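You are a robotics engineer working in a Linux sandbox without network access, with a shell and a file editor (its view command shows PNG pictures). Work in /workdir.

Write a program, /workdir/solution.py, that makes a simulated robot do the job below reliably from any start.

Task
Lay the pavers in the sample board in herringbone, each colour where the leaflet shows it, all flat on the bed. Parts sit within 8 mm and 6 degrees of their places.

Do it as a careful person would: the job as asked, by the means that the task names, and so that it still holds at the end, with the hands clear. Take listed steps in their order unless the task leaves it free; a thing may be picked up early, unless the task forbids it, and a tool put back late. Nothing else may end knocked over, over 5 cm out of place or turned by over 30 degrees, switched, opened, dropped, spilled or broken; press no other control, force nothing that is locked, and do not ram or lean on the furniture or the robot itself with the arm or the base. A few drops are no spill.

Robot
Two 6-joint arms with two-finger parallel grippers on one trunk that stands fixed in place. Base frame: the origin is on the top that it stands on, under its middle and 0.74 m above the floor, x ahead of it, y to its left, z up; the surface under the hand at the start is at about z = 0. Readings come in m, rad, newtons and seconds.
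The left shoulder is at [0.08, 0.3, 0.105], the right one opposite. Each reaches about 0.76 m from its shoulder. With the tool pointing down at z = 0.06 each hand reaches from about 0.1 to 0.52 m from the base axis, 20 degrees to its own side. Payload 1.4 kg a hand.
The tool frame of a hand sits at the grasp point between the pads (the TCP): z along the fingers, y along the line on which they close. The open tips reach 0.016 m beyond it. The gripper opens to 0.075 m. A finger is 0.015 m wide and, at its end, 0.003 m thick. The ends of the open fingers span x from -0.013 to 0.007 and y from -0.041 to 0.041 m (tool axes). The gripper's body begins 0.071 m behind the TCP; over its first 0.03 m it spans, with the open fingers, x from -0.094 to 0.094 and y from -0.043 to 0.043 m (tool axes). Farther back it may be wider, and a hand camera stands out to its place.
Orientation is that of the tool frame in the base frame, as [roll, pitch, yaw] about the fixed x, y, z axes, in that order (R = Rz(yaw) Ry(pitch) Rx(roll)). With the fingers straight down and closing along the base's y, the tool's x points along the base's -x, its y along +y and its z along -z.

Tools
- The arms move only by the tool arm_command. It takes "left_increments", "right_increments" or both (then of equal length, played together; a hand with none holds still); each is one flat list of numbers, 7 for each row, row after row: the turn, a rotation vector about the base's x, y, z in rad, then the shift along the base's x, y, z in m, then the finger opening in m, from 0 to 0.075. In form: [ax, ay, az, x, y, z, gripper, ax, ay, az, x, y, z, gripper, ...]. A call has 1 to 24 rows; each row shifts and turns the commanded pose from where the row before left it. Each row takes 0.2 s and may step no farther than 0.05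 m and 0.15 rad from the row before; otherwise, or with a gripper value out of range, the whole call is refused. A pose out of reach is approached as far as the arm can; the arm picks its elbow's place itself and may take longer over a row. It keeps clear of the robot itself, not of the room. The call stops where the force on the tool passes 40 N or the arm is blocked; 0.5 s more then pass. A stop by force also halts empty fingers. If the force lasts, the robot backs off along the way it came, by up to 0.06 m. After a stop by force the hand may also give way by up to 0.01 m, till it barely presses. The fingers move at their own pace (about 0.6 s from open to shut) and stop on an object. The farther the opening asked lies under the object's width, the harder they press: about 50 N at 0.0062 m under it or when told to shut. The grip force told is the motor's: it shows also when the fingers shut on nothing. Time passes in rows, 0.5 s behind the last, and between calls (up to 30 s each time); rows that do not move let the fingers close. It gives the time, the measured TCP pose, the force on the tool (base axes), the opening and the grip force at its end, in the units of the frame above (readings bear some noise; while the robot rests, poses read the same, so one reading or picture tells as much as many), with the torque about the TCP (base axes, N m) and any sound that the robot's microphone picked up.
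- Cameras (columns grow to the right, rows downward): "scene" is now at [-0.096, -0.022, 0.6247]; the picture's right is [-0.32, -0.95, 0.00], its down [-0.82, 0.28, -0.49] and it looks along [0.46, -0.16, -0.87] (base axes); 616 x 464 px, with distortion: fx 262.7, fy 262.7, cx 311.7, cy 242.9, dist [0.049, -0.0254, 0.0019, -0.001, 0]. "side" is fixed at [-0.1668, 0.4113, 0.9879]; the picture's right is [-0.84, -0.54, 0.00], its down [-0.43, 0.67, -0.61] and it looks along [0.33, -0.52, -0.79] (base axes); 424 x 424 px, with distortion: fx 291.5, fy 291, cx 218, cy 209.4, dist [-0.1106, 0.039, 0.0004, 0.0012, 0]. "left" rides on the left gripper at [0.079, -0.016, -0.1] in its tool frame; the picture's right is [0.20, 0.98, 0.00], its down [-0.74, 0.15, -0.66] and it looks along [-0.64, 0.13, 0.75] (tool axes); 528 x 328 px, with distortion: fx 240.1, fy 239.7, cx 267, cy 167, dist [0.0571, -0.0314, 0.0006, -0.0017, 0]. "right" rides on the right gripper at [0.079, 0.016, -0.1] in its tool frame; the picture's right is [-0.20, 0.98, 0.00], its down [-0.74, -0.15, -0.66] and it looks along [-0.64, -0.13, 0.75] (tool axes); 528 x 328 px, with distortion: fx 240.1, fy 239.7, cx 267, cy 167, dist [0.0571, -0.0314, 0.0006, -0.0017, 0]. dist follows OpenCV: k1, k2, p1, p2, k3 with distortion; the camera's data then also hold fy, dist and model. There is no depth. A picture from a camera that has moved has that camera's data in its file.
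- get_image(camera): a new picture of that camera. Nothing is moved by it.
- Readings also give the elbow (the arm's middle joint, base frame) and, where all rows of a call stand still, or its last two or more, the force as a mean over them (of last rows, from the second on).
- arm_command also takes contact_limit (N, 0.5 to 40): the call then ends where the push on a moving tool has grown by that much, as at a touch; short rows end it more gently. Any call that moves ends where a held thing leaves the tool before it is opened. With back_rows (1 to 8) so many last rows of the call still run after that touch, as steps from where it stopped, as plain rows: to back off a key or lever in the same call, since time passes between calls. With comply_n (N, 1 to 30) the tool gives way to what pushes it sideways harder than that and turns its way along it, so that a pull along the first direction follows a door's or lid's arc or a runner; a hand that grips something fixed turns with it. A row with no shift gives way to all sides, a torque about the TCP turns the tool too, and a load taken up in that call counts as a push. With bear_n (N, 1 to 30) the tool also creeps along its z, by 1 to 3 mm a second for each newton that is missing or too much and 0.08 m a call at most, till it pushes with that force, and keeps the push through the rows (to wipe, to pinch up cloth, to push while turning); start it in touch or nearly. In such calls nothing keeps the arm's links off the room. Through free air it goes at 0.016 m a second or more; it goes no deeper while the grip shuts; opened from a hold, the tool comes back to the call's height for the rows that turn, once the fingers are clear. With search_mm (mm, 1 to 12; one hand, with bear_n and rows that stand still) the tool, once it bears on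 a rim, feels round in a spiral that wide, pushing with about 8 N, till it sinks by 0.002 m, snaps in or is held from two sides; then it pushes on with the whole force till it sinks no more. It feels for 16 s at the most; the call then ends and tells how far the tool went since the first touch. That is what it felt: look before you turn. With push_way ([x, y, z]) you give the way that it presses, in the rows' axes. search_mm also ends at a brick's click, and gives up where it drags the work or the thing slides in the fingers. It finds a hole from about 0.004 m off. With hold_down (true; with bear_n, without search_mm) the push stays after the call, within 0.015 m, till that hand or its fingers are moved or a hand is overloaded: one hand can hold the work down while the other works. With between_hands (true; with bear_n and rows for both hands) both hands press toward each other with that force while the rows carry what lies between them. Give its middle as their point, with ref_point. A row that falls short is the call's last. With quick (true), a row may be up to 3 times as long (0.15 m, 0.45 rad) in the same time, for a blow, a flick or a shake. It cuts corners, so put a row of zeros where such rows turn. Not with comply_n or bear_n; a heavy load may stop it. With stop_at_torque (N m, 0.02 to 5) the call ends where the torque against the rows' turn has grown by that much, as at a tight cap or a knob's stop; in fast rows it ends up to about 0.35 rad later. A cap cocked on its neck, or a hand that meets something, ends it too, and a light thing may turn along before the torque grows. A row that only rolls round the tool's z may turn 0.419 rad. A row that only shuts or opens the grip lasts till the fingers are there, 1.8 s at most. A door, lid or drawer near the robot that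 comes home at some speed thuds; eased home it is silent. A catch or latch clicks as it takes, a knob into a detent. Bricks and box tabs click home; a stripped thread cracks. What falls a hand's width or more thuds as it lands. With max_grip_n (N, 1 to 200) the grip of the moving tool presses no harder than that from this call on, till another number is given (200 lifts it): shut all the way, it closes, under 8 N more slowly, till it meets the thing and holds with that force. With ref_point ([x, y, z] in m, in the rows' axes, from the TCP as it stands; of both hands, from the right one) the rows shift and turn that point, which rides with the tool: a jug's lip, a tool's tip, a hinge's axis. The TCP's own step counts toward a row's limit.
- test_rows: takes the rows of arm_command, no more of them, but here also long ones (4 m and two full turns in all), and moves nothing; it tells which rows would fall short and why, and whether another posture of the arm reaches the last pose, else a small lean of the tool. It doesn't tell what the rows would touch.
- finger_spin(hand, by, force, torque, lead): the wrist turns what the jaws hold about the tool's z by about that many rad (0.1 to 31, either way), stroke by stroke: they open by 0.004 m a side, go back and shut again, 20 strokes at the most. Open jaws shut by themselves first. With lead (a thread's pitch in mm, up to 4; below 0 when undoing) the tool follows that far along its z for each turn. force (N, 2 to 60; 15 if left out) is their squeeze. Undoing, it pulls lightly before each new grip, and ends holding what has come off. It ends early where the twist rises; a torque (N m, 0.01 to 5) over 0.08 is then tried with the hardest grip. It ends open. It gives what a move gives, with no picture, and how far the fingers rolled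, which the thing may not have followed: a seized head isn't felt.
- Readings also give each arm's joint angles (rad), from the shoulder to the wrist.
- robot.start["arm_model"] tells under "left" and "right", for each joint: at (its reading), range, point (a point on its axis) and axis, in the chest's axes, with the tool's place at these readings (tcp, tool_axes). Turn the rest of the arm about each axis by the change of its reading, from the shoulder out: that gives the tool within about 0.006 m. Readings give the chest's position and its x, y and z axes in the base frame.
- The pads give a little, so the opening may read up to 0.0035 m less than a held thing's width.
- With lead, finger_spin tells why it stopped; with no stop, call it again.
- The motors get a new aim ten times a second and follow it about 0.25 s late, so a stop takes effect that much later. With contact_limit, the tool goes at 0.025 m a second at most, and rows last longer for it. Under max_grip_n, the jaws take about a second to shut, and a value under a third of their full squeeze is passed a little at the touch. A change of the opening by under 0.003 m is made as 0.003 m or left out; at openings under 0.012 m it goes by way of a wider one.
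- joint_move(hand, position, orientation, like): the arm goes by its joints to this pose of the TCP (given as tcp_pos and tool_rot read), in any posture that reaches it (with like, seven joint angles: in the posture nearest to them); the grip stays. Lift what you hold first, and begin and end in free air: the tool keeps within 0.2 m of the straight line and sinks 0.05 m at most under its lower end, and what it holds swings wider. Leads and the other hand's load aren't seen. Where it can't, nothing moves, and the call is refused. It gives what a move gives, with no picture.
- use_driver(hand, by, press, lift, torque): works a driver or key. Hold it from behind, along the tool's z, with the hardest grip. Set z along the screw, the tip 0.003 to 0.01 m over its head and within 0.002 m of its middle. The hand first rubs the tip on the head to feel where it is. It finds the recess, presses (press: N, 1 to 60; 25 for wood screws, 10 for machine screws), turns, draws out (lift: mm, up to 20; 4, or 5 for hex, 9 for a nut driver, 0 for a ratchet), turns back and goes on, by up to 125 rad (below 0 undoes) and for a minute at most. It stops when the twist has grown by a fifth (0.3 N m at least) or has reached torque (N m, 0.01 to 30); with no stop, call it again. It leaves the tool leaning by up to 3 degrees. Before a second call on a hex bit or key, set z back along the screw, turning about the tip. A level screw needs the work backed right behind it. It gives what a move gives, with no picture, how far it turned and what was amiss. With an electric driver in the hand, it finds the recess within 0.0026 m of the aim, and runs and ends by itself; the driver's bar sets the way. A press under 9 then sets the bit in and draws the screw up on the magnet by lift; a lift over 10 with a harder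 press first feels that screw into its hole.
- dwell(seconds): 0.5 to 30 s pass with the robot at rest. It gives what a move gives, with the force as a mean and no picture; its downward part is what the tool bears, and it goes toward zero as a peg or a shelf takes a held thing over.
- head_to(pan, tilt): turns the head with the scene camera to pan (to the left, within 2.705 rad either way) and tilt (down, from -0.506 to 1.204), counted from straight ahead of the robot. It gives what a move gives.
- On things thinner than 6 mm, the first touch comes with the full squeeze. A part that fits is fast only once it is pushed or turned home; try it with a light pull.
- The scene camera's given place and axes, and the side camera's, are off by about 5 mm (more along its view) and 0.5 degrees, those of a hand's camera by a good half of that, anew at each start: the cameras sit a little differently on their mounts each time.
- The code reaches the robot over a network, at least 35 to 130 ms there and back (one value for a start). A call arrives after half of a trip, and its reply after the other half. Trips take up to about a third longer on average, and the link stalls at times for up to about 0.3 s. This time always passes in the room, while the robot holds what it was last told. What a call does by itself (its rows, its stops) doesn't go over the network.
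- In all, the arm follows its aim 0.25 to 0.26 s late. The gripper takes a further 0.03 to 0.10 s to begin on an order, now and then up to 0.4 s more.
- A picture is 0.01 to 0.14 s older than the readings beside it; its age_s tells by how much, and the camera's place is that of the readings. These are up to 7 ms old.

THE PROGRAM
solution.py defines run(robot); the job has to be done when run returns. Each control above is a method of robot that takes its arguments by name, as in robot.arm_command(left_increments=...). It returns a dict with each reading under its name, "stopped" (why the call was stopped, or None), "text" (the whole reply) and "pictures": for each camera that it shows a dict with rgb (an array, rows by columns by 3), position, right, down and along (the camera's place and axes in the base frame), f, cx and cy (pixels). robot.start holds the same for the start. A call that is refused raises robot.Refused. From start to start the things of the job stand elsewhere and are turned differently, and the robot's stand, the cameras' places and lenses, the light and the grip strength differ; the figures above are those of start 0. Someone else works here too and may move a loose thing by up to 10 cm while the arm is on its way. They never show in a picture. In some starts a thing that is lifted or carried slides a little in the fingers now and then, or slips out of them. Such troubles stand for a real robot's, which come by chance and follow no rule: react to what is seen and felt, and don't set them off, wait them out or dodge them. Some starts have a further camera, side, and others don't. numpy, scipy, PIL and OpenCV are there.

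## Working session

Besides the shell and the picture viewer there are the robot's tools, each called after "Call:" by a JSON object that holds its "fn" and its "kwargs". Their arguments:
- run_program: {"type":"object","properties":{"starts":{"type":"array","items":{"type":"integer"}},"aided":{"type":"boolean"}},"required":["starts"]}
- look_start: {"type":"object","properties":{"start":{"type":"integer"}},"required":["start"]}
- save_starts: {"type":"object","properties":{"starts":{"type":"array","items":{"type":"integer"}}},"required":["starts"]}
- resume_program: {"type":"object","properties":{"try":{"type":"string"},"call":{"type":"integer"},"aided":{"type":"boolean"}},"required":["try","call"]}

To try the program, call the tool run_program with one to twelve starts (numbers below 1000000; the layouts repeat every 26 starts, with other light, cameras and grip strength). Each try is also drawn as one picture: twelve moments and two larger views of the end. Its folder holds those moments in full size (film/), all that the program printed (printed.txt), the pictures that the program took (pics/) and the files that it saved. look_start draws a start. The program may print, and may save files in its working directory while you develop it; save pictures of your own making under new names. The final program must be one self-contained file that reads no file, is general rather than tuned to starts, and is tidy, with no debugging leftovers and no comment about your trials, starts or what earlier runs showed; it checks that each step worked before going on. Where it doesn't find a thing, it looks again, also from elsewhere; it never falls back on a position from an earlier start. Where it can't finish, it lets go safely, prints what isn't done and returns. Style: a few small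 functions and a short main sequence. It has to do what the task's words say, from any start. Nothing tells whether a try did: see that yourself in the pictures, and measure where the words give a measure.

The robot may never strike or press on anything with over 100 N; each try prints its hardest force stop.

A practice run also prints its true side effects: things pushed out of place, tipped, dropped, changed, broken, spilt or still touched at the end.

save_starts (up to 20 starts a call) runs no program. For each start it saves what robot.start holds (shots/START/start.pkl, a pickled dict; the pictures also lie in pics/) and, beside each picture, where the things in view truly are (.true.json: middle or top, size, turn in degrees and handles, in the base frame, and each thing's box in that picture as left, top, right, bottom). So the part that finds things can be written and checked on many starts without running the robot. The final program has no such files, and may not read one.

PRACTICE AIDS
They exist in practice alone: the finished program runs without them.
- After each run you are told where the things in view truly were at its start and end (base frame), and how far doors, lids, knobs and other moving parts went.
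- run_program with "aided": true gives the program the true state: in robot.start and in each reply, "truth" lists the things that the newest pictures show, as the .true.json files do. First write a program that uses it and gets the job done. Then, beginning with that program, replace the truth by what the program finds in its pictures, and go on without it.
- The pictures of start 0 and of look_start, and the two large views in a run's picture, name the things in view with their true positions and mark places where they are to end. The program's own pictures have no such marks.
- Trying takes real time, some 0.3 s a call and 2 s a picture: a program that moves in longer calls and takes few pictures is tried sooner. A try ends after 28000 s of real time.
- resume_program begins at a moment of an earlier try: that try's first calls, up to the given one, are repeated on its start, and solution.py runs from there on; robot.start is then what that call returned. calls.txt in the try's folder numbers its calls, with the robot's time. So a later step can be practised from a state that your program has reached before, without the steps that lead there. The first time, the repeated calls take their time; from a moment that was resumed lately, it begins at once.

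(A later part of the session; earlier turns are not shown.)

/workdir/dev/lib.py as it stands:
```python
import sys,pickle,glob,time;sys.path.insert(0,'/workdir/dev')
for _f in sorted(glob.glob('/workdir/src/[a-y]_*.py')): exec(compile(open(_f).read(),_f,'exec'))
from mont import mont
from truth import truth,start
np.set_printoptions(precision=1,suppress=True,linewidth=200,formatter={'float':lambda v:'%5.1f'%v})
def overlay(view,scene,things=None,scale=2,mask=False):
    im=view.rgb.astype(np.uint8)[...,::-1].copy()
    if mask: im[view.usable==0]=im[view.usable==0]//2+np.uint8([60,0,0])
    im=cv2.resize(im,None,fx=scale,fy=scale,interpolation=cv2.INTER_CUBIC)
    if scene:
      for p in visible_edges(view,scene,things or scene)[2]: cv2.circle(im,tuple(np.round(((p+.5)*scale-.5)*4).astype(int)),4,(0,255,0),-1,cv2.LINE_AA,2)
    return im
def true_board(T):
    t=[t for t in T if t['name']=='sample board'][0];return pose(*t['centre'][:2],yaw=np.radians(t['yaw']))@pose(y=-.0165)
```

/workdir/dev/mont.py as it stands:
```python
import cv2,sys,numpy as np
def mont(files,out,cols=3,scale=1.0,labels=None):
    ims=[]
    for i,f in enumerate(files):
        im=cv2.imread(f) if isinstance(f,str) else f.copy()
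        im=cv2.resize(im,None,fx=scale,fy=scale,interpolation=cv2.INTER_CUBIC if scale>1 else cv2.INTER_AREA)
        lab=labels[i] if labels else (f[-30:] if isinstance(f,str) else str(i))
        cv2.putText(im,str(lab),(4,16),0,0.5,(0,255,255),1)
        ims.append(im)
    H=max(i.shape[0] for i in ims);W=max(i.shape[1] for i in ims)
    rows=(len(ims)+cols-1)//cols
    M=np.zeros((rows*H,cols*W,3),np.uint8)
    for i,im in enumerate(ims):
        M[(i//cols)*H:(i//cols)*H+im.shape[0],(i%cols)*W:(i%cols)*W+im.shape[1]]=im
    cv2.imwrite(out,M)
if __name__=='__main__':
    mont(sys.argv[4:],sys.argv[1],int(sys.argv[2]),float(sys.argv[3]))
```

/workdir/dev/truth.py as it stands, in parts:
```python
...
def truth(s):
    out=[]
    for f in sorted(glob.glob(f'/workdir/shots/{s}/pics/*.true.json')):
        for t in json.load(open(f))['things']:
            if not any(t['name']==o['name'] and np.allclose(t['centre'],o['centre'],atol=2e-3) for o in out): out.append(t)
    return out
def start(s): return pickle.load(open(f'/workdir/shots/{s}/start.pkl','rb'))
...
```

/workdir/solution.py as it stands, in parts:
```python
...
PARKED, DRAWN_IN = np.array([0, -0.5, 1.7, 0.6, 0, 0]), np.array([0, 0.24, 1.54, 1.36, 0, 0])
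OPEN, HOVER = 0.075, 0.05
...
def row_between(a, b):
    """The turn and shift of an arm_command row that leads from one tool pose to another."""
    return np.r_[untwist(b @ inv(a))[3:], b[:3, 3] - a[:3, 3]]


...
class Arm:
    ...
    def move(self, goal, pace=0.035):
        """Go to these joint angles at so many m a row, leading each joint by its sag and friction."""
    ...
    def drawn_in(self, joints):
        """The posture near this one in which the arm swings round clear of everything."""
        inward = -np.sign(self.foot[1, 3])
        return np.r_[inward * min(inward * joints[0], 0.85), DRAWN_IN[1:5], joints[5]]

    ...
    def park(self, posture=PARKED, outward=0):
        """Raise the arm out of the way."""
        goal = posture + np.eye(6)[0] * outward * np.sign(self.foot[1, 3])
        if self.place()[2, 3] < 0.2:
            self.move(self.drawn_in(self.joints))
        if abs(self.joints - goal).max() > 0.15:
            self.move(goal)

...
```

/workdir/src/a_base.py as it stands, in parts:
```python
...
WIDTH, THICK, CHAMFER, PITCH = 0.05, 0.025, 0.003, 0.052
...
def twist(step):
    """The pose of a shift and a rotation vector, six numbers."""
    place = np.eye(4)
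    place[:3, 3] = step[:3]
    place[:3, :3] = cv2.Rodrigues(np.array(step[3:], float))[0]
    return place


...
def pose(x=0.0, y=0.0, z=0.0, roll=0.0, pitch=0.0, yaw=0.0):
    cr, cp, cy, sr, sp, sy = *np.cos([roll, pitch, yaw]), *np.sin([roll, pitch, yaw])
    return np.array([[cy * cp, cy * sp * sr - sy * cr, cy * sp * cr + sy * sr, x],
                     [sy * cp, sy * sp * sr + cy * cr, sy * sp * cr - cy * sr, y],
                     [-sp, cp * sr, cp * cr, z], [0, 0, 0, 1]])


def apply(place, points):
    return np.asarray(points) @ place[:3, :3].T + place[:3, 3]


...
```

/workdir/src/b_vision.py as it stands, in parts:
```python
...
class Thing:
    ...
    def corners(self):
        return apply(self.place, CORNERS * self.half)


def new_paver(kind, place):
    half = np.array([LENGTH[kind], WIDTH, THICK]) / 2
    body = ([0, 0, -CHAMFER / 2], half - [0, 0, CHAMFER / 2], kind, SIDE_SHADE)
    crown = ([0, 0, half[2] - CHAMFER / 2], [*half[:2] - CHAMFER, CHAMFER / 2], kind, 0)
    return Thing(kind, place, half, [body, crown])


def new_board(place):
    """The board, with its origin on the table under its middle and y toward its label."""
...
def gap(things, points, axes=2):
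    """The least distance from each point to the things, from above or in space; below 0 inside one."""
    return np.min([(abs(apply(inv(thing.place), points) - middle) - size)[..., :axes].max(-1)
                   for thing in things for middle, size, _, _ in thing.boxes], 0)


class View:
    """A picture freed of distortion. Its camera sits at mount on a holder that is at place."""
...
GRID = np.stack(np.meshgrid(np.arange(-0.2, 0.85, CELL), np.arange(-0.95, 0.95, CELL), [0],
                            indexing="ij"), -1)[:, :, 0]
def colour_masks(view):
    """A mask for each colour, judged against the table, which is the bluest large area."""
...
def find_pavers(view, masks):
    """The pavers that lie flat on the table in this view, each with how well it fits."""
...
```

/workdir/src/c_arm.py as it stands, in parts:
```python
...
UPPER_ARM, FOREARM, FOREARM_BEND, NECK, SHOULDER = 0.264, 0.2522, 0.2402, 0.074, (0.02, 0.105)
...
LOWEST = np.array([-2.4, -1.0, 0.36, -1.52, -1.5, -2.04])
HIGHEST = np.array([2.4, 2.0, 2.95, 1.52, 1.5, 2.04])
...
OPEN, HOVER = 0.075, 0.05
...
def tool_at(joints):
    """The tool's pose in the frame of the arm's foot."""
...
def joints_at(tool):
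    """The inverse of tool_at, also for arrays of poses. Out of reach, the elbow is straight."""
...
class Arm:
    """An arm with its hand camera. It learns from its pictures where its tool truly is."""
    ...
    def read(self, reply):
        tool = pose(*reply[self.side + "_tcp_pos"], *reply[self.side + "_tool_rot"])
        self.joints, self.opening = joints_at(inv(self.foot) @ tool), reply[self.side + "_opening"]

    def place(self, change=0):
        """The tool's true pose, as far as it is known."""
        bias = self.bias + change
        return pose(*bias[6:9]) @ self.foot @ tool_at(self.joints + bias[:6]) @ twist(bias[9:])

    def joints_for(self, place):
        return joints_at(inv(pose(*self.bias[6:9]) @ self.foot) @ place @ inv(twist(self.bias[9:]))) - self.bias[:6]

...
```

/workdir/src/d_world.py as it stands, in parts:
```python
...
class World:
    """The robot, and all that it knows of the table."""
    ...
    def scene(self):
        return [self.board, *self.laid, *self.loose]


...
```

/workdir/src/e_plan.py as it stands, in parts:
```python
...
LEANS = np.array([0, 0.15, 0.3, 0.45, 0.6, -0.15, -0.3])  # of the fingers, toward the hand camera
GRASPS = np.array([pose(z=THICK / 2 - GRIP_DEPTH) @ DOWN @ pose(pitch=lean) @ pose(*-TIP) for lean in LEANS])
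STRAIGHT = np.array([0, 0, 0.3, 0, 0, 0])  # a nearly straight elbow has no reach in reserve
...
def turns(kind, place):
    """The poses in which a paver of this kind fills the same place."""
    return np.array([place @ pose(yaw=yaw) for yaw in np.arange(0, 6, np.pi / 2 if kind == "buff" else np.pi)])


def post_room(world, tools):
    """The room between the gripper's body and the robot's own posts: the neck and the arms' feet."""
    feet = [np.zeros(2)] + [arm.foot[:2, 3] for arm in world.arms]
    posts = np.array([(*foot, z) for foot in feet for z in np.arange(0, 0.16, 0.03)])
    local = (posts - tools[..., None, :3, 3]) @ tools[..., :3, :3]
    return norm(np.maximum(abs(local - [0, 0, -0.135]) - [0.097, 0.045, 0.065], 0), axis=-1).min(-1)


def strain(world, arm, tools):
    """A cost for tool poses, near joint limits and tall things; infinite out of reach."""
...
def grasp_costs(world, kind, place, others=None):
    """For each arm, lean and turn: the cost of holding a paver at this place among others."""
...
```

```bash
cd /workdir && cat > dev/w3.py <<'E'
exec(open('dev/lib.py').read())
np.set_printoptions(formatter={'float':lambda v:'%6.1f'%v})
class R: pass
def moves(run,side):
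    L=pickle.load(open(run+'/log.pkl','rb'))
    r=R();r.start=L[0][2];a=Arm(r,side);C=tool_at(a.joints);c0=a.joints;q0=a.joints;out=[]
    for i in range(1,len(L)):
        n,k,o=L[i]
        if n=='arm_command' and side+'_increments' in k:
            rows=np.reshape(k[side+'_increments'],(-1,7));a.read(o)
            for w in rows: C[:3,:3]=twist([0,0,0,*w[:3]])[:3,:3]@C[:3,:3];C[:3,3]+=w[3:6]
            if o['stopped'] or any('out of' in x for x in o): C=tool_at(a.joints)
            c=joints_at(C);out.append(dict(i=i,q=a.joints,dq=a.joints-q0,lag=c-a.joints,dc=c-c0,rows=len(rows),held=abs(a.opening-.05)<.003,z=tool_at(a.joints)[2,3],grip=rows[-1,6],F=o[side+'_contact_force']))
            c0=c;q0=a.joints
    return out
def arms_(q):
    sh,fore,tilt=q[1],q[1]+q[2]-FOREARM_BEND,q[1]+q[2]+q[3]-np.pi
    T=pose(yaw=-q[0])@tool_at(q);tcp=T[0,3];el=SHOULDER[0]+UPPER_ARM*np.sin(sh);wr=el+FOREARM*np.sin(fore);h=(T@[0,0,-.12,1])[0]
    return el-SHOULDER[0],wr-el,h-wr,tcp-wr
if __name__=='__main__':
  for side in('left','right'):
    M=moves('runs/011_start19',side)
    for j in range(6):
        for s in(1,-1):
            D=[m for m in M if s*m['dq'][j]>.012 and m['z']>.052-.03*(not m['held'])]
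            X=[];y=[]
            for m in D:
                u,f,h,t=arms_(m['q']);X.append([1,u,f,h,m['held']*[0,u+f+t,f+t,t,0,0][j],min(abs(m['dq'][j]),.3)]);y.append(m['lag'][j]*1e3)
            X=np.array(X);y=np.array(y);b=np.linalg.lstsq(X,y,rcond=1e-4)[0]
            print(side,'j%d'%(j+1),s,len(y),'mean %5.1f sd %4.1f res %4.1f'%(y.mean(),y.std(),(y-X@b).std()),b)
E
python dev/w3.py
```

```text
left j1 1 25 mean   4.6 sd  6.6 res  4.5 [   9.3  -48.2  -17.1   15.3    0.0    5.2]
left j1 -1 18 mean  -3.6 sd  2.9 res  2.0 [  22.3    5.2 -122.5  -82.8    0.0   12.7]
left j2 1 45 mean  10.8 sd  7.5 res  5.0 [  31.7   60.8  -80.2  -15.0  -33.3  -10.8]
left j2 -1 39 mean -18.9 sd 10.4 res  3.7 [  -4.2  -60.4  -45.6   21.4  -29.7    3.9]
left j3 1 71 mean  11.5 sd  5.8 res  5.7 [  17.5   21.4  -28.9    2.7   -7.0    2.6]
left j3 -1 48 mean -19.0 sd  7.7 res  6.3 [ -40.3   42.2   94.5    0.9  -19.5  -18.5]
left j4 1 45 mean  12.7 sd  5.4 res  3.5 [ 302.9   -3.2 -1170.2   21.1 -200.5   20.0]
left j4 -1 74 mean  -9.0 sd  8.9 res  7.7 [  16.2    6.2 -107.7  -57.4 -168.2   -6.4]
left j5 1 33 mean  11.3 sd 10.9 res  8.1 [ -43.2    1.1  202.1  -72.3    0.0   56.1]
left j5 -1 29 mean  -9.1 sd  8.4 res  6.5 [ 194.4    2.9 -822.3 -213.5    0.0  -42.3]
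left j6 1 21 mean   9.6 sd  5.1 res  3.8 [ -29.3    2.5  147.4   57.4    0.0   25.2]
left j6 -1 19 mean -10.3 sd  4.0 res  3.1 [  -7.3   -3.9    1.2   19.4    0.0  -19.0]
right j1 1 11 mean   1.1 sd  2.8 res  1.9 [ -28.6  -44.4  157.6   75.7    0.0  -17.0]
right j1 -1 9 mean  -8.7 sd  5.5 res  3.1 [-237.8 -399.8  984.5 -276.8    0.0    2.7]
right j2 1 24 mean  11.6 sd  6.7 res  3.5 [  25.0   14.9  -48.6  -32.5  -40.0    1.2]
right j2 -1 23 mean -15.5 sd 12.5 res  3.3 [ -11.2  -58.2  -15.1   16.8  -47.3   13.9]
right j3 1 33 mean   7.9 sd  3.5 res  2.7 [  -8.5   25.5   67.8   62.9  -17.9    6.6]
right j3 -1 25 mean -18.0 sd  5.9 res  5.2 [ -24.7   31.3   40.7   36.0  -14.6  -16.5]
right j4 1 27 mean  15.3 sd  5.7 res  3.3 [  58.3   25.9 -207.6  -50.9 -201.6   20.5]
right j4 -1 39 mean -12.8 sd  8.2 res  4.0 [ -14.7    2.1    7.1  -77.7 -394.2   -0.5]
right j5 1 12 mean   9.6 sd  7.3 res  5.3 [-1357.4 -175.8 5561.9  658.7    0.0   29.6]
right j5 -1 10 mean  -9.6 sd  6.7 res  1.7 [ -73.9   24.3  290.3  252.5    0.0  -49.6]
right j6 1 10 mean  13.3 sd  2.8 res  1.8 [  -2.5    6.6   53.0   18.5    0.0   16.0]
right j6 -1 9 mean  -9.6 sd  4.0 res  2.6 [  90.6    0.4 -397.0 -109.4    0.0  -29.3]
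```

```bash
cd /workdir && ls -ld --time-style=full-iso runs/*/ | awk '{print $7,$9}'; for d in runs/006*; do tail -1 $d/calls.txt; ls -l --time-style=full-iso $d | awk '{print $7,$9}' | tr '\n' ' '; echo; done; nproc; python - <<'E'
exec(open('dev/lib.py').read())
P=np.array([t['centre'][:2] for s in range(26) for t in truth(s) if 'paver' in t['name']]);print(len(P),P.min(0)*1e3,P.max(0)*1e3)
L=pickle.load(open('runs/011_start19/log.pkl','rb'))
ims=[]
for n,k,o in L[:26]:
    if n=='get_image':
        v=View(o['pictures']['scene']);m=colour_masks(v);ps=[(p,f) for p,f in find_pavers(v,m) if f>.68]
        for p,f in ps:
            if p.place[0,3]<0: print(f);ims.append(overlay(v,[p],scale=1.5))
mont(ims,'/tmp/a.png',2,1)
E
```

```text
15:12:58.311155675 runs/003_start19/
15:18:17.911169155 runs/004_start19/
15:25:28.331187310 runs/005_start19/
15:31:43.683203141 runs/006_start11/
15:31:37.851202895 runs/006_start23/
15:31:46.735203270 runs/006_start9/
15:44:57.891236640 runs/007_start19/
16:06:02.551289981 runs/008_start19/
16:22:59.695332882 runs/009_start19/
16:26:49.147342560 runs/010_start19/
16:44:28.631387248 runs/011_start19/
110 159.9 s arm_command
  00:00:00.000000000 calls.txt 15:31:43.667203141 film 00:00:00.000000000 film.png 15:31:31.735202637 log.pkl 15:31:31.031352794 pics 15:31:30.417312354 printed.txt 15:29:50.682536509 solution.py 
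110 160.9 s arm_command
  00:00:00.000000000 calls.txt 15:31:37.839202895 film 00:00:00.000000000 film.png 15:31:28.783202513 log.pkl 15:31:28.328844811 pics 15:31:27.821060137 printed.txt 15:29:49.493634178 solution.py 
110 168.2 s arm_command
  00:00:00.000000000 calls.txt 15:31:46.723203270 film 00:00:00.000000000 film.png 15:31:35.167202782 log.pkl 15:31:34.635087241 pics 15:31:34.031526509 printed.txt 15:29:51.281388477 solution.py 
2
363 [ -4.0 -792.0] [674.0 793.0]
0.727670459646754
```

View /tmp/a.png

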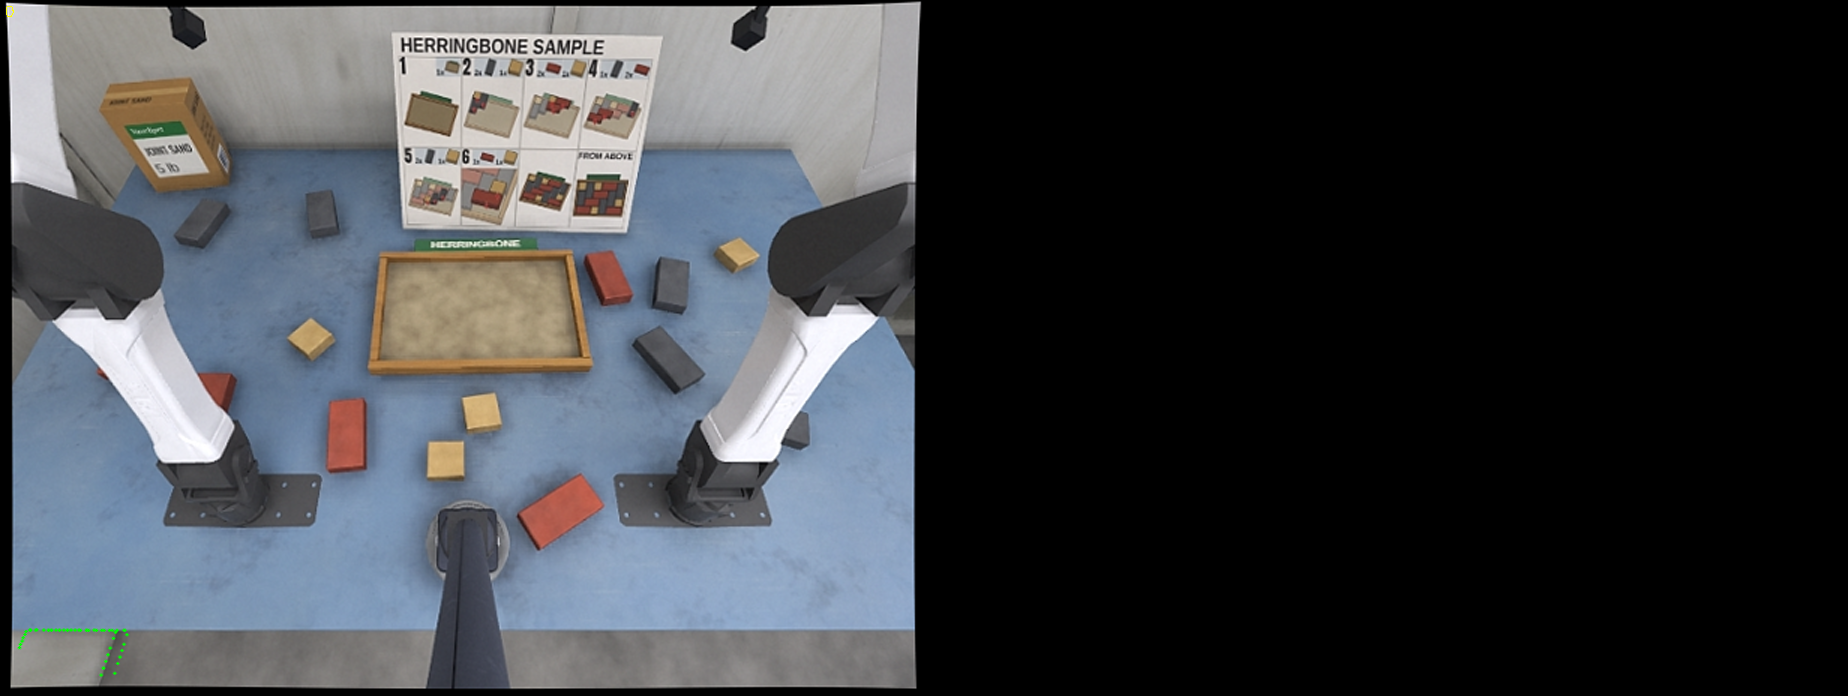

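```bash
cd /workdir && cat > dev/w4.py <<'E'
exec(open('dev/lib.py').read())
class R: pass
def fake(s):
    r=R();r.start=start(s);w=World(r);T=truth(s);w.board=new_board(true_board(T))
    w.loose=[new_paver('buff' if 'half' in t['name'] else 'red',pose(*t['centre'][:2],THICK/2,yaw=np.radians(t['yaw']))) for t in T if 'paver' in t['name']]
    w.blocked=np.zeros(GRID.shape[:2],np.float32);w.tall=[t for t in T if 'paver' not in t['name'] and 'board' not in t['name']]
    return w
if __name__=='__main__':
  for s in range(26):
    w=fake(s)
    for p in w.loose:
        c=grasp_costs(w,p.kind,p.place,[t for t in w.scene() if t is not p])
        if c.min()>1:
            d=min((p.place[:2,3]-a.foot[:2,3] for a in w.arms),key=norm);rel=(np.degrees(np.arctan2(p.place[1,0],p.place[0,0])-np.arctan2(d[1],d[0]))+90)%180-90
            c0=grasp_costs(w,p.kind,p.place).min()
            print(s,p.kind,'%.3f %.3f'%tuple(p.place[:2,3]),'r %.3f rel %3.0f cost %.1f %.1f'%(norm(d),rel,c.min(),c0),'pole %.3f'%norm(p.place[:2,3]),'gap %.3f'%gap([t for t in w.scene() if t is not p],p.corners()).min())
  print([(t['name'],t['centre'],t['size'],t['yaw']) for t in w.tall])
E
python dev/w4.py
```

```text
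0 red 0.045 -0.122 r 0.179 rel -32 cost 1.2 1.2 pole 0.130 gap 0.070
0 red 0.561 0.102 r 0.539 rel -47 cost inf inf pole 0.570 gap 0.025
0 red 0.533 -0.602 r 0.561 rel  30 cost inf inf pole 0.804 gap 0.045
0 buff 0.400 -0.772 r 0.582 rel -21 cost inf inf pole 0.869 gap 0.062
0 buff 0.504 -0.691 r 0.591 rel  55 cost inf inf pole 0.855 gap 0.034
1 red 0.577 -0.532 r 0.567 rel  -2 cost inf inf pole 0.785 gap 0.037
1 buff 0.510 -0.707 r 0.607 rel  53 cost inf inf pole 0.872 gap 0.127
2 red 0.327 -0.779 r 0.548 rel -49 cost inf inf pole 0.845 gap 0.053
2 red 0.529 -0.542 r 0.528 rel  44 cost inf inf pole 0.757 gap 0.046
2 red 0.518 0.039 r 0.527 rel   1 cost inf inf pole 0.519 gap 0.039
2 red 0.566 -0.689 r 0.638 rel  87 cost inf inf pole 0.892 gap 0.078
3 red 0.596 0.304 r 0.536 rel  29 cost inf inf pole 0.669 gap 0.034
3 red 0.589 -0.341 r 0.530 rel   5 cost inf inf pole 0.681 gap 0.037
4 red 0.572 -0.277 r 0.513 rel  -4 cost inf inf pole 0.636 gap 0.045
4 red 0.549 -0.166 r 0.507 rel -27 cost inf inf pole 0.574 gap 0.051
4 buff 0.552 0.513 r 0.536 rel -36 cost inf inf pole 0.754 gap 0.027
5 red 0.607 0.002 r 0.623 rel  68 cost inf inf pole 0.607 gap 0.042
5 buff 0.586 0.142 r 0.549 rel  69 cost inf inf pole 0.603 gap 0.067
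5 buff 0.510 -0.732 r 0.624 rel  29 cost inf inf pole 0.892 gap 0.087
6 red 0.583 0.283 r 0.523 rel  -8 cost inf inf pole 0.648 gap 0.031
6 red 0.176 0.279 r 0.118 rel -52 cost 1.6 1.6 pole 0.330 gap 0.043
7 red 0.592 0.383 r 0.539 rel -48 cost inf inf pole 0.705 gap 0.038
8 red 0.604 0.133 r 0.569 rel -22 cost inf inf pole 0.618 gap 0.037
8 red 0.560 -0.558 r 0.563 rel  77 cost inf inf pole 0.791 gap 0.052
9 red 0.591 0.096 r 0.569 rel -89 cost inf inf pole 0.599 gap 0.095
9 red 0.577 -0.570 r 0.583 rel -75 cost inf inf pole 0.811 gap 0.080
10 red 0.366 0.720 r 0.520 rel  32 cost inf inf pole 0.808 gap 0.055
10 red 0.674 0.492 r 0.643 rel -64 cost inf inf pole 0.834 gap 0.053
10 red 0.519 -0.094 r 0.503 rel -85 cost inf inf pole 0.527 gap 0.079
10 buff 0.467 0.625 r 0.521 rel  50 cost inf inf pole 0.780 gap 0.056
10 buff 0.598 -0.235 r 0.542 rel  12 cost inf inf pole 0.643 gap 0.082
11 red 0.570 -0.539 r 0.563 rel   7 cost inf inf pole 0.784 gap 0.045
11 red 0.469 0.010 r 0.501 rel  42 cost inf inf pole 0.469 gap 0.028
11 red 0.419 -0.747 r 0.573 rel  46 cost inf inf pole 0.856 gap 0.036
12 red 0.542 0.694 r 0.623 rel  26 cost inf inf pole 0.881 gap 0.079
12 red 0.529 -0.102 r 0.509 rel  10 cost inf inf pole 0.539 gap 0.033
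13 red 0.305 0.793 r 0.551 rel -74 cost inf inf pole 0.850 gap 0.021
13 red 0.643 0.592 r 0.652 rel -84 cost inf inf pole 0.874 gap 0.072
13 red 0.519 0.541 r 0.518 rel -43 cost inf inf pole 0.750 gap 0.054
14 red 0.570 -0.264 r 0.511 rel -54 cost inf inf pole 0.628 gap 0.049
14 buff 0.544 0.595 r 0.567 rel -79 cost inf inf pole 0.806 gap 0.041
15 buff 0.152 0.217 r 0.124 rel  50 cost 1.4 1.4 pole 0.265 gap 0.052
15 buff 0.570 -0.358 r 0.513 rel   1 cost inf inf pole 0.673 gap 0.077
16 buff 0.484 0.658 r 0.555 rel  37 cost inf inf pole 0.817 gap 0.046
17 red 0.557 0.439 r 0.516 rel -87 cost inf inf pole 0.709 gap 0.028
18 red 0.520 0.521 r 0.511 rel   0 cost inf inf pole 0.736 gap 0.036
18 buff 0.030 0.106 r 0.196 rel  55 cost 1.1 1.1 pole 0.110 gap 0.083
18 buff 0.608 -0.244 r 0.551 rel  -3 cost inf inf pole 0.655 gap 0.103
19 red 0.042 -0.120 r 0.181 rel  25 cost inf inf pole 0.127 gap 0.067
19 red 0.569 0.496 r 0.545 rel -36 cost inf inf pole 0.755 gap 0.147
19 red 0.594 0.277 r 0.534 rel  16 cost inf inf pole 0.655 gap 0.085
20 red 0.622 -0.048 r 0.616 rel  57 cost inf inf pole 0.624 gap 0.090
20 red 0.425 0.719 r 0.556 rel -53 cost inf inf pole 0.835 gap 0.040
20 red 0.555 0.673 r 0.620 rel  75 cost inf inf pole 0.872 gap 0.037
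21 buff 0.411 0.711 r 0.540 rel -71 cost inf inf pole 0.821 gap 0.080
22 red 0.599 -0.233 r 0.543 rel  46 cost inf inf pole 0.643 gap 0.050
22 red 0.573 0.444 r 0.533 rel   3 cost inf inf pole 0.725 gap 0.035
23 red 0.492 -0.730 r 0.609 rel -82 cost inf inf pole 0.880 gap 0.111
24 red -0.004 -0.104 r 0.206 rel  47 cost 1.2 1.2 pole 0.104 gap 0.075
24 buff 0.431 -0.792 r 0.616 rel  68 cost inf inf pole 0.902 gap 0.044
25 red 0.067 -0.120 r 0.180 rel  13 cost inf inf pole 0.137 gap 0.047
25 red 0.617 -0.607 r 0.636 rel -83 cost inf inf pole 0.866 gap 0.060
25 buff 0.573 0.129 r 0.541 rel  22 cost inf inf pole 0.587 gap 0.125
25 buff 0.483 -0.647 r 0.547 rel  44 cost inf inf pole 0.807 gap 0.051
[('leaflet', [0.669, -0.149, 0.133], [0.42, 0.193, 0.265], -93.0)]
```

```bash
cd /workdir && python - <<'E'
__name__='x'
exec(open('dev/w4.py').read())
w=fake(4);a=w.arms[1]
print(a.foot[:3,3]*1e3)
for r in(.45,.51,.56,.6):
  for l,g in zip(LEANS[:5],GRASPS):
    T=pose(.06+r,-.3,THICK/2)@g
    print(r,l,np.degrees(a.joints_for(T)),np.degrees(a.joints_for(pose(z=HOVER)@T)),T[:3,2],strain(w,a,T[None]))
E
```

```text
[ 59.9 -300.1   0.0]
0.45 0.0 [  0.0  56.8  41.9  81.3  -0.0  -0.0] [  0.0  65.3  13.8 100.9  -0.0  -0.0] [  0.0   0.0  -1.0] [  inf]
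0.45 0.15 [  0.0  72.8  13.8 102.0   0.0  -0.0] [  0.0  67.8  13.8 107.0   0.0  -0.0] [ -0.1   0.0  -1.0] [  inf]
0.45 0.3 [  0.0  75.3  13.8 108.1   0.0  -0.0] [  0.0  70.5  13.8 112.9   0.0  -0.0] [ -0.3   0.0  -1.0] [  inf]
0.45 0.45 [  0.0  78.0  13.8 114.0   0.0  -0.0] [  0.0  73.4  13.8 118.7   0.0  -0.0] [ -0.4   0.0  -0.9] [  inf]
0.45 0.6 [  0.0  80.8  13.8 119.8   0.0  -0.0] [  0.0  76.3  13.8 124.3   0.0  -0.0] [ -0.6   0.0  -0.8] [  inf]
0.51 0.0 [  0.0  72.6  13.8  93.6  -0.0  -0.0] [  0.0  67.8  13.8  98.4  -0.0  -0.0] [  0.0   0.0  -1.0] [  inf]
0.51 0.15 [  0.0  74.5  13.8 100.3   0.0  -0.0] [  0.0  70.0  13.8 104.9   0.0  -0.0] [ -0.1   0.0  -1.0] [  inf]
0.51 0.3 [  0.0  76.7  13.8 106.7   0.0  -0.0] [  0.0  72.3  13.8 111.1   0.0  -0.0] [ -0.3   0.0  -1.0] [  inf]
0.51 0.45 [  0.0  79.1  13.8 112.9   0.0  -0.0] [  0.0  74.8  13.8 117.2   0.0  -0.0] [ -0.4   0.0  -0.9] [  inf]
0.51 0.6 [  0.0  81.6  13.8 119.0   0.0  -0.0] [  0.0  77.5  13.8 123.1   0.0  -0.0] [ -0.6   0.0  -0.8] [  inf]
0.56 0.0 [  0.0  74.0  13.8  92.2  -0.0  -0.0] [  0.0  69.6  13.8  96.7  -0.0  -0.0] [  0.0   0.0  -1.0] [  inf]
0.56 0.15 [  0.0  75.7  13.8  99.1   0.0  -0.0] [  0.0  71.5  13.8 103.4   0.0  -0.0] [ -0.1   0.0  -1.0] [  inf]
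0.56 0.3 [  0.0  77.7  13.8 105.7   0.0  -0.0] [  0.0  73.6  13.8 109.8   0.0  -0.0] [ -0.3   0.0  -1.0] [  inf]
0.56 0.45 [  0.0  79.9  13.8 112.1   0.0  -0.0] [  0.0  75.9  13.8 116.1   0.0  -0.0] [ -0.4   0.0  -0.9] [  inf]
0.56 0.6 [  0.0  82.2  13.8 118.4   0.0  -0.0] [  0.0  78.3  13.8 122.3   0.0  -0.0] [ -0.6   0.0  -0.8] [  inf]
0.6 0.0 [  0.0  75.0  13.8  91.2  -0.0  -0.0] [  0.0  70.8  13.8  95.5  -0.0  -0.0] [  0.0   0.0  -1.0] [  inf]
0.6 0.15 [  0.0  76.6  13.8  98.3   0.0  -0.0] [  0.0  72.5  13.8 102.3   0.0  -0.0] [ -0.1   0.0  -1.0] [  inf]
0.6 0.3 [  0.0  78.4  13.8 105.0   0.0  -0.0] [  0.0  74.5  13.8 108.9   0.0  -0.0] [ -0.3   0.0  -1.0] [  inf]
0.6 0.45 [  0.0  80.4  13.8 111.6   0.0  -0.0] [  0.0  76.6  13.8 115.4   0.0  -0.0] [ -0.4   0.0  -0.9] [  inf]
0.6 0.6 [  0.0  82.6  13.8 118.0   0.0  -0.0] [  0.0  78.9  13.8 121.7   0.0  -0.0] [ -0.6   0.0  -0.8] [  inf]
```

```bash
cd /workdir && python - <<'E'
import cv2,numpy as np
a=cv2.imread('runs/011_start19/film/00_0s.png');b=cv2.imread('runs/011_start19/film/07_415s.png');c=cv2.imread('start0/pics/000_side.png');d=cv2.imread('runs/011_start19/film/02_58s.png');print(a.shape,c.shape)
f=lambda im:cv2.resize((255*(im/255)**.55).astype(np.uint8),(900,680),interpolation=cv2.INTER_CUBIC)
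h,w=a.shape[:2]
cv2.imwrite('/tmp/a.png',np.vstack([np.hstack([f(a[:h//2,:w//2]),f(b[h//4:h*3//4,:w//2])]),np.hstack([f(d[h*2//5:h*9//10,:w//2]),f(c[100:320,:290])])]))
E
```

```text
(400, 640, 3) (424, 424, 3)
```

View /tmp/a.png

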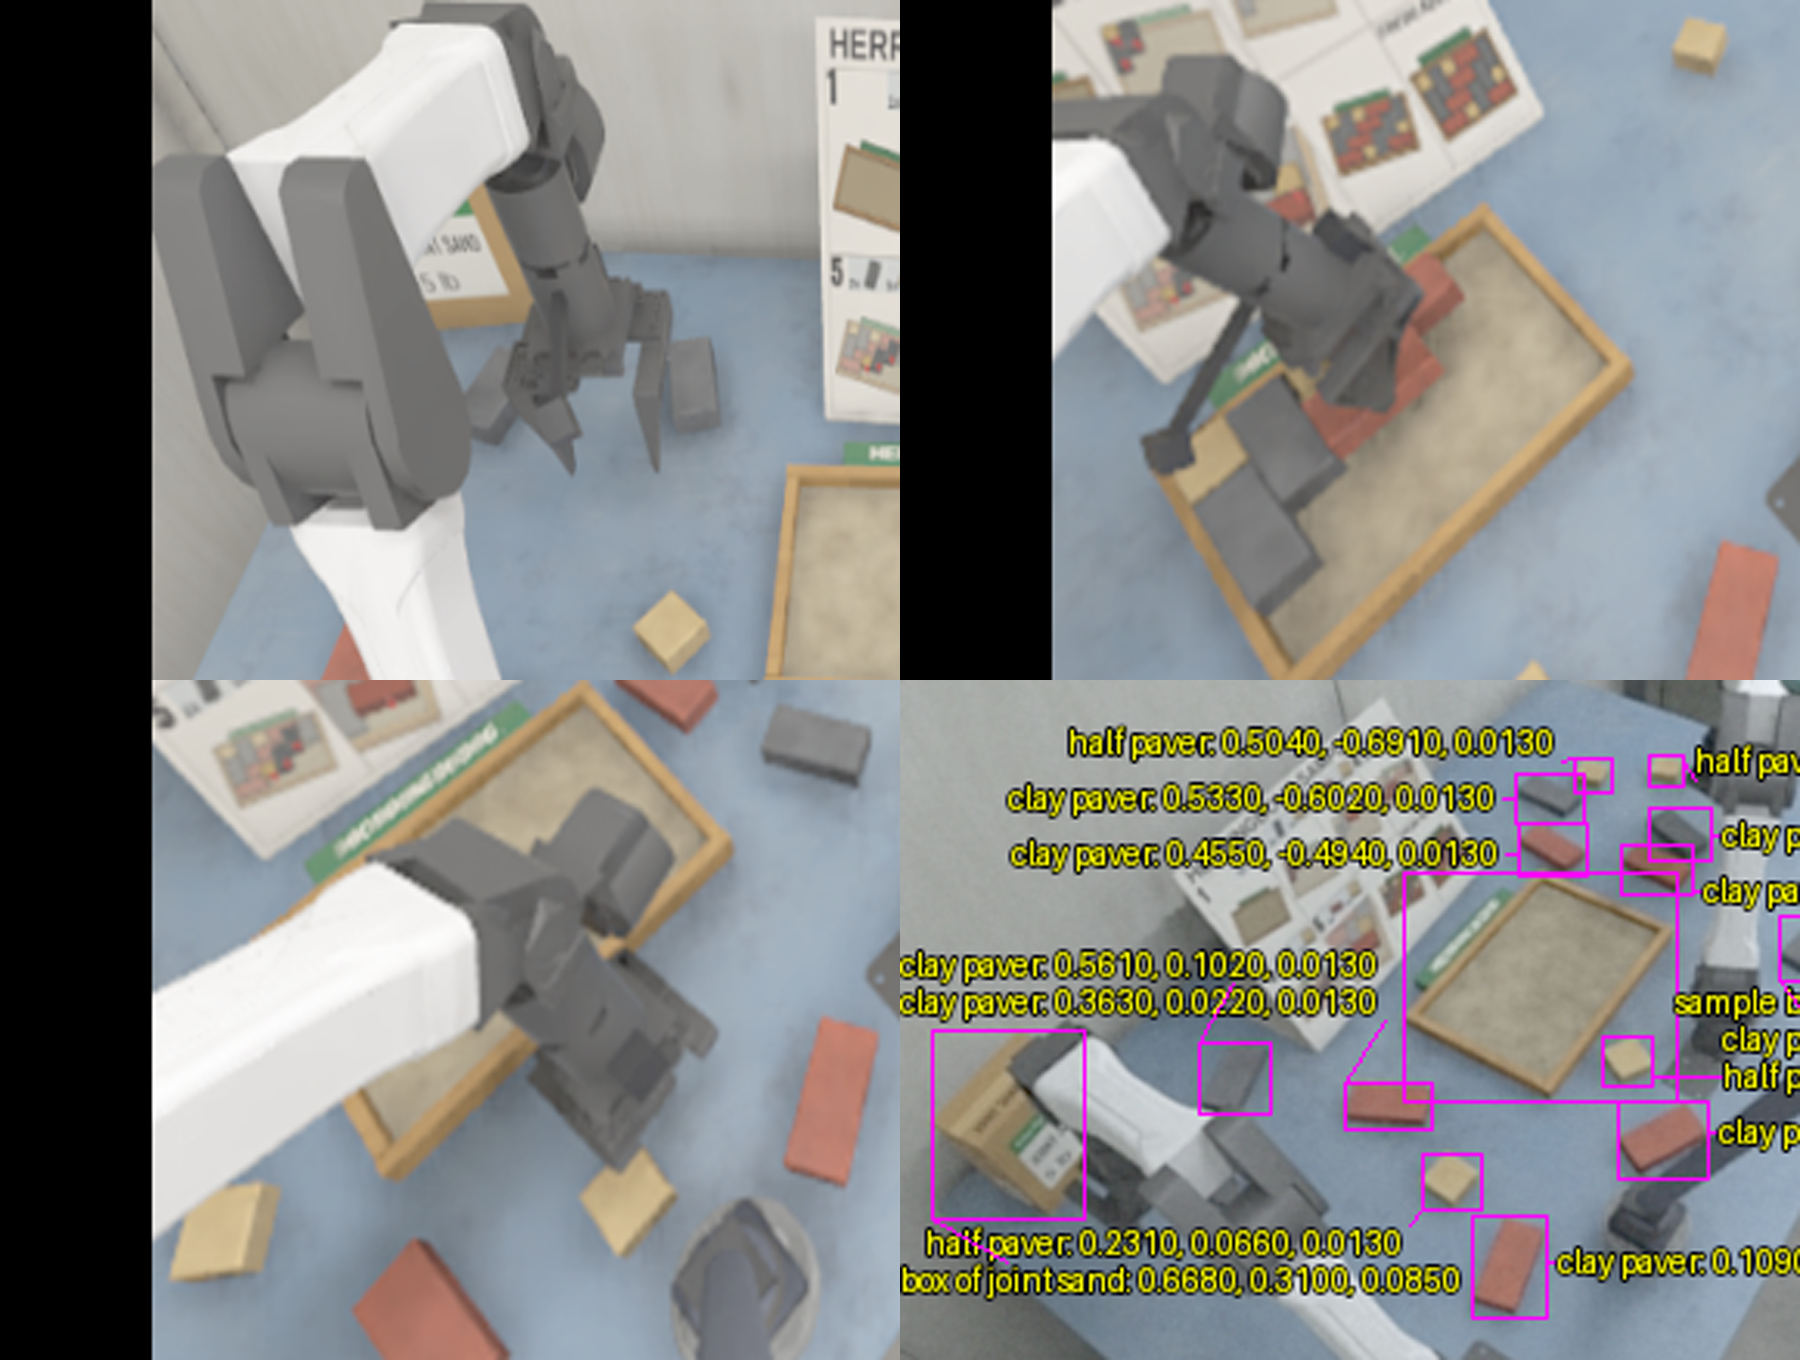

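```bash
cd /workdir && python - <<'E'
__name__='x'
exec(open('dev/w4.py').read())
L=pickle.load(open('runs/011_start19/log.pkl','rb'))
for n,k,o in L[:14]:
    if n=='get_image': print(o['pictures']['scene']['position'])
for s,xy in((19,(.042,-.12)),(25,(.067,-.12)),(0,(.045,-.122)),(24,(-.004,-.104)),(18,(.03,.106))):
    w=fake(s);p=min(w.loose,key=lambda p:norm(p.place[:2,3]-xy));a=w.arms[int(xy[1]<0)]
    T=turns(p.kind,p.place)@GRASPS[:,None]
    print(s,p.kind);j=np.array([a.joints_for(T),a.joints_for(pose(z=HOVER)@T)]);m=np.minimum(j-LOWEST-STRAIGHT,HIGHEST-j).min((0,-1))
    print(np.c_[LEANS*100,post_room(w,T)*1e3,m*100].T)
E
grep -h -o "STOPPED.*\|out of rea.*" runs/009*/trace.txt runs/008*/trace.txt | head
```

```text
[ -0.1  -0.0   0.6]
[ -0.1  -0.0   0.6]
[ -0.1   0.0   0.6]
19 red
[[  0.0  15.0  30.0  45.0  60.0 -15.0 -30.0]
 [ 29.5   8.1   0.0   0.0   0.0  43.7  36.8]
 [ 25.5  39.7  38.9  32.3  32.3   4.1   0.0]
 [ 35.9  27.1  18.0   8.7  -0.5  44.2  41.4]
 [-53.5 -42.4 -28.8 -12.2   3.0 -62.8 -70.7]]
25 red
[[  0.0  15.0  30.0  45.0  60.0 -15.0 -30.0]
 [ 31.6  45.7  32.9   4.6   0.0  10.1   0.0]
 [ 35.6  14.1   0.0   0.0   0.0  49.7  28.9]
 [-80.3 -73.7 -65.3 -53.7 -37.3 -85.4 -89.7]
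 [ 36.0  26.6  17.0   7.3  -2.3  45.1  40.4]]
0 red
[[  0.0  15.0  30.0  45.0  60.0 -15.0 -30.0]
 [ 50.5  50.6  50.4  49.2  49.2  50.5  50.5]
 [ 50.5  50.5  50.5  50.5  50.5  51.1  49.7]
 [-39.4 -26.1 -10.5   7.6 -11.5 -50.7 -60.4]
 [ 35.6  27.4  18.8  10.0   1.2  43.2  41.6]]
24 red
[[  0.0  15.0  30.0  45.0  60.0 -15.0 -30.0]
 [ 50.9  50.9  50.9  50.9  50.9  50.9  50.9]
 [ 50.9  50.9  50.9  50.9  51.9  50.9  50.9]
 [ 37.0  29.2  20.7  11.9   2.8  44.1  50.3]
 [-11.0   2.0  15.5  28.7  24.2 -23.3 -35.0]]
18 buff
[[  0.0  15.0  30.0  45.0  60.0 -15.0 -30.0]
 [ 52.1  52.1  52.1  52.1  52.1  52.1  52.1]
 [  7.1  14.4  29.5  47.8  64.5   7.1   7.1]
 [ 52.1  52.1  52.1  52.5  55.8  52.1  52.1]
 [  7.4   7.1   7.1   7.1   7.1  18.0  32.9]
 [ 36.2  29.9  22.8  15.2   7.2  41.5  45.7]
 [-33.8 -21.6  -8.1   6.7  11.5 -44.7 -54.5]
 [  5.1  19.6  18.1   3.8  -8.9  -8.8 -22.2]
 [ 36.7  27.9  18.8   9.3  -0.1  45.0  46.6]]
out of reach, approached as far as the arm can row 3 (row 3: the arm would meet the robot's body; short by 0.01 m and 0.0 rad)
out of reach, approached as far as the arm can row 22 (row 22: the arm would meet the other arm; short by 0.007 m and 0.017 rad
out of reach, approached as far as the arm can row 2 (row 2: the arm would meet the robot's body; short by 0.012 m and 0.0 rad)
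out of reach, approached as far as the arm can row 1 (row 1: the arm would meet the robot's body; short by 0.003 m and 0.017 ra
out of reach, approached as far as the arm can row 2 (row 2: the arm would meet the robot's body; short by 0.012 m and 0.0 rad)
out of reach, approached as far as the arm can row 2 (row 2: the arm would meet the robot's body; short by 0.011 m and 0.0 rad)
out of reach, approached as far as the arm can row 2 (row 2: the arm would meet the robot's body; short by 0.011 m and 0.0 rad)
out of reach, approached as far as the arm can row 1 (row 1: the arm would meet the robot's body; short by 0.003 m and 0.017 ra
out of reach, approached as far as the arm can row 2 (row 2: the arm would meet the robot's body; short by 0.011 m and 0.0 rad)
out of reach, approached as far as the arm can row 2 (row 2: the arm would meet the robot's body; short by 0.011 m and 0.0 rad)
```

```bash
cd /workdir && cat > dev/exp5.py <<'E'

import pickle
def run(robot):
    w=World(robot);a=w.arms[1];w.arms[0].park(outward=.5);a.move(DRAWN_IN);a.move(DRAWN_IN);out=[];rng=np.random.default_rng(0)
    while len(out)<500:
        foot=len(out)>=350
        c=a.foot[:2,3] if foot else np.zeros(2);r=rng.uniform(.07,.2);t=rng.uniform(-2,2)
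        P=pose(c[0]+r*np.cos(t),c[1]+r*np.sin(t),THICK/2,yaw=rng.uniform(0,6.28));k=rng.choice([0,0,1,5,5,6,2]);T=P@GRASPS[k]
        q=a.joints_for(T);qh=a.joints_for(pose(z=HOVER)@T)
        if min((q-LOWEST).min(),(HIGHEST-q).min(),(qh-LOWEST).min(),(HIGHEST-qh).min())<.08 or not .005<post_room(w,T)<.075: continue
        d=a.drawn_in(qh);path=[*np.linspace(a.joints,d,7)[1:],*np.linspace(d,qh,11)[1:],*np.linspace(qh,q,4)[1:]]
        tools=[tool_at(j) for j in [a.command,*path]]
        rows=[[*row_between(x,y),OPEN] for x,y in zip(tools,tools[1:])]
        try: o=robot.test_rows(right_increments=np.ravel(rows).tolist())
        except robot.Refused as e: o={'refused':str(e)}
        out.append((T,q,{k:v for k,v in o.items() if k not in('pictures','text')}))
    pickle.dump(out,open('keep.pkl','wb'))
E
cat src/[a-e]_*.py dev/exp5.py > solution.py
```

```text
(no output)
```

Call:
{"fn": "run_program", "kwargs": {"starts": [19], "aided": true}}

```text
start 19: the program ran to its end; ended at 32 s after 504 calls; force stops 0; side effects: none; picture: runs/012_start19/film.png
truly, at the start (base frame, m): sample board middle [0.386, -0.017, 0.013], turned -89.0 degrees; clay paver middle [0.148, 0.17, 0.013], turned -174.0 degrees; clay paver middle [0.042, -0.12, 0.013], turned 121.0 degrees; clay paver middle [0.292, 0.531, 0.013], turned 179.0 degrees; clay paver middle [0.436, -0.242, 0.013], turned 11.0 degrees; clay paver middle [0.191, 0.38, 0.013], turned -1.0 degrees; clay paver middle [0.272, -0.31, 0.013], turned 29.0 degrees; clay paver middle [0.569, 0.496, 0.013], turned -15.0 degrees; clay paver middle [0.168, -0.431, 0.013], turned 71.0 degrees; clay paver middle [0.594, 0.277, 0.013], turned 14.0 degrees; clay paver middle [0.42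, -0.348, 0.013], turned -16.0 degrees; half paver middle [0.181, -0.02, 0.013], turned -81.0 degrees; half paver middle [0.109, 0.03, 0.013], turned 1.0 degrees; half paver middle [0.309, 0.249, 0.013], turned 51.0 degrees; half paver middle [0.488, -0.48, 0.013], turned -152.0 degrees; leaflet middle [0.655, -0.09, 0.133], turned -91.0 degrees
truly, at the end (base frame, m): sample board middle [0.386, -0.017, 0.013], turned -89.0 degrees; clay paver middle [0.148, 0.17, 0.013], turned -174.0 degrees; clay paver middle [0.042, -0.12, 0.013], turned 121.0 degrees; clay paver middle [0.292, 0.531, 0.013], turned 179.0 degrees; clay paver middle [0.436, -0.242, 0.013], turned 11.0 degrees; clay paver middle [0.191, 0.38, 0.013], turned -1.0 degrees; clay paver middle [0.272, -0.31, 0.013], turned 29.0 degrees; clay paver middle [0.569, 0.496, 0.013], turned -15.0 degrees; clay paver middle [0.168, -0.431, 0.013], turned 71.0 degrees; clay paver middle [0.594, 0.277, 0.013], turned 14.0 degrees; clay paver middle [0.42, -0.348, 0.013], turned -16.0 degrees; half paver middle [0.181, -0.02, 0.013], turned -81.0 degrees; half paver middle [0.109, 0.03, 0.013], turned 1.0 degrees; half paver middle [0.309, 0.249, 0.013], turned 51.0 degrees; half paver middle [0.488, -0.48, 0.013], turned -152.0 degrees; leaflet middle [0.655, -0.09, 0.133], turned -91.0 degrees
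```

```bash
cd /workdir && python - <<'E'
__name__='x'
exec(open('dev/w4.py').read())
from collections import Counter
import re
D=pickle.load(open('runs/012_start19/keep.pkl','rb'));w=fake(19)
print(Counter(tuple(sorted(d[2]))[:6] for d in D).most_common(4))
def why(o):
    s=' '.join(str(v) for k,v in o.items() if 'short' in k or 'refused' in k);return s
print([why(d[2])[:250] for d in D if why(d[2])][:5])
print(Counter(re.sub(r'[\d.]+','',why(d[2]))[-80:] for d in D).most_common(6))
for part in(D[:350],D[350:]):
    r=np.array([post_room(w,d[0]) for d in part]);bad=np.array([bool(why(d[2])) for d in part])
    for lo in np.arange(0,.075,.01): m=(r>=lo)&(r<lo+.01);print('%.2f'%lo,m.sum(),bad[m].sum())
E
```

```text
[(('right hand would fall short', 'stopped', 'truth'), 312), (('every row is in reach', 'stopped', 'truth'), 188)]
["row 16, 17, 18, 19 (row 16: the arm would meet the robot's body; short by 0.025 m and 0.087 rad; no clear posture reaches the last pose from here)", "row 15, 16, 17, 18, 19 (row 15: the arm would meet the robot's body; short by 0.021 m and 0.07 rad; no clear posture reaches the last pose from here)", "row 17, 18, 19 (row 17: the arm would meet the robot's body; short by 0.016 m and 0.0 rad; no clear posture reaches the last pose from here)", "row 17, 18, 19 (row 17: the arm would meet the robot's body; short by 0.003 m and 0.0 rad; no clear posture reaches the last pose from here)", "row 16, 17, 18, 19 (row 16: the arm would meet the robot's body; short by 0.025 m and 0.035 rad; no clear posture reaches the last pose from here)"]
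[('', 188), ("'s body; short by  m and  rad; no clear posture reaches the last pose from here)", 141), ('pose from here; it does with the tool turned by [-, , ] rad about the base axes)', 44), (' pose from here; it does with the tool turned by [, , ] rad about the base axes)', 29), ("'s body; short by  m and  rad; another posture of the arm reaches the last pose)", 21), ('her arm; short by  m and  rad; another posture of the arm reaches the last pose)', 17)]
0.00 20 14
0.01 40 26
0.02 61 43
0.03 61 38
0.04 44 27
0.05 61 25
0.06 33 15
0.07 30 8
0.00 8 7
0.01 14 14
0.02 20 17
0.03 19 17
0.04 25 20
0.05 24 17
0.06 30 20
0.07 10 4
```

```bash
cd /workdir && cat > dev/w5.py <<'E'
__name__='x'
exec(open('dev/w4.py').read())
from collections import Counter
import re
D=pickle.load(open('runs/012_start19/keep.pkl','rb'));L=pickle.load(open('runs/012_start19/log.pkl','rb')) if 0 else None;w=fake(19);a=w.arms[1]
rows=[]
for T,q,o in D:
    qh=a.joints_for(pose(z=HOVER)@T);d=a.drawn_in(qh);path=[*np.linspace(DRAWN_IN,d,7)[1:],*np.linspace(d,qh,11)[1:],*np.linspace(qh,q,4)[1:]]
    s=o.get('right hand would fall short','');m=re.search(r'\(row (\d+): ([^;]*);',s)
    bad=[int(x) for x in s.split(' (')[0][4:].split(', ')] if m else []
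    for i,j in enumerate(path,1):
        if m and i>bad[0]: break
        rows.append((j,m[2] if m and i==bad[0] else '',i,float(re.search(r'short by ([\d.]+)',s)[1]) if m and i==bad[0] else 0))
print(Counter((r[1]) for r in rows));print(sorted(Counter((r[1][-12:],r[2]) for r in rows if r[1]).items()))
pickle.dump(rows,open('/tmp/keep.pkl','wb'))
im=np.full((900,1800,3),255,np.uint8)
for j,why,i,_ in sorted(rows,key=lambda r:bool(r[1])):
    T=a.foot@tool_at(j)
    for k,(c,key) in enumerate(((np.zeros(2),'body'),(a.foot[:2,3],'other'))):
        ax=T[:3,2];z=(T@[0,0,-.08,1])[2];p=apply(inv(T),[*c,z])
        if why and key not in why: continue
        cv2.circle(im,(int(450+900*k+p[0]*1800),int(450-p[1]*1800)),3 if why else 2,(0,0,255) if why else (0,160,0),-1) if abs(p[0])<.25 else 0
for k in(0,1):
    for g in np.arange(-.2,.21,.05): cv2.line(im,(int(450+900*k+g*1800),0),(int(450+900*k+g*1800),900),(200,200,200) if abs(g)>.01 else (0,0,0));cv2.line(im,(900*k,int(450+g*1800)),(900*k+900,int(450+g*1800)),(200,200,200) if abs(g)>.01 else (0,0,0))
cv2.imwrite('/tmp/a.png',im)
E
python dev/w5.py
```

```text
Counter({'': 8240, "the arm would meet the robot's body": 288, 'the arm would meet the other arm': 24})
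[(('he other arm', 14), 1), (('he other arm', 15), 13), (('he other arm', 16), 9), (('he other arm', 18), 1), (("robot's body", 11), 1), (("robot's body", 12), 17), (("robot's body", 13), 17), (("robot's body", 14), 21), (("robot's body", 15), 34), (("robot's body", 16), 83), (("robot's body", 17), 53), (("robot's body", 18), 38), (("robot's body", 19), 24)]
```

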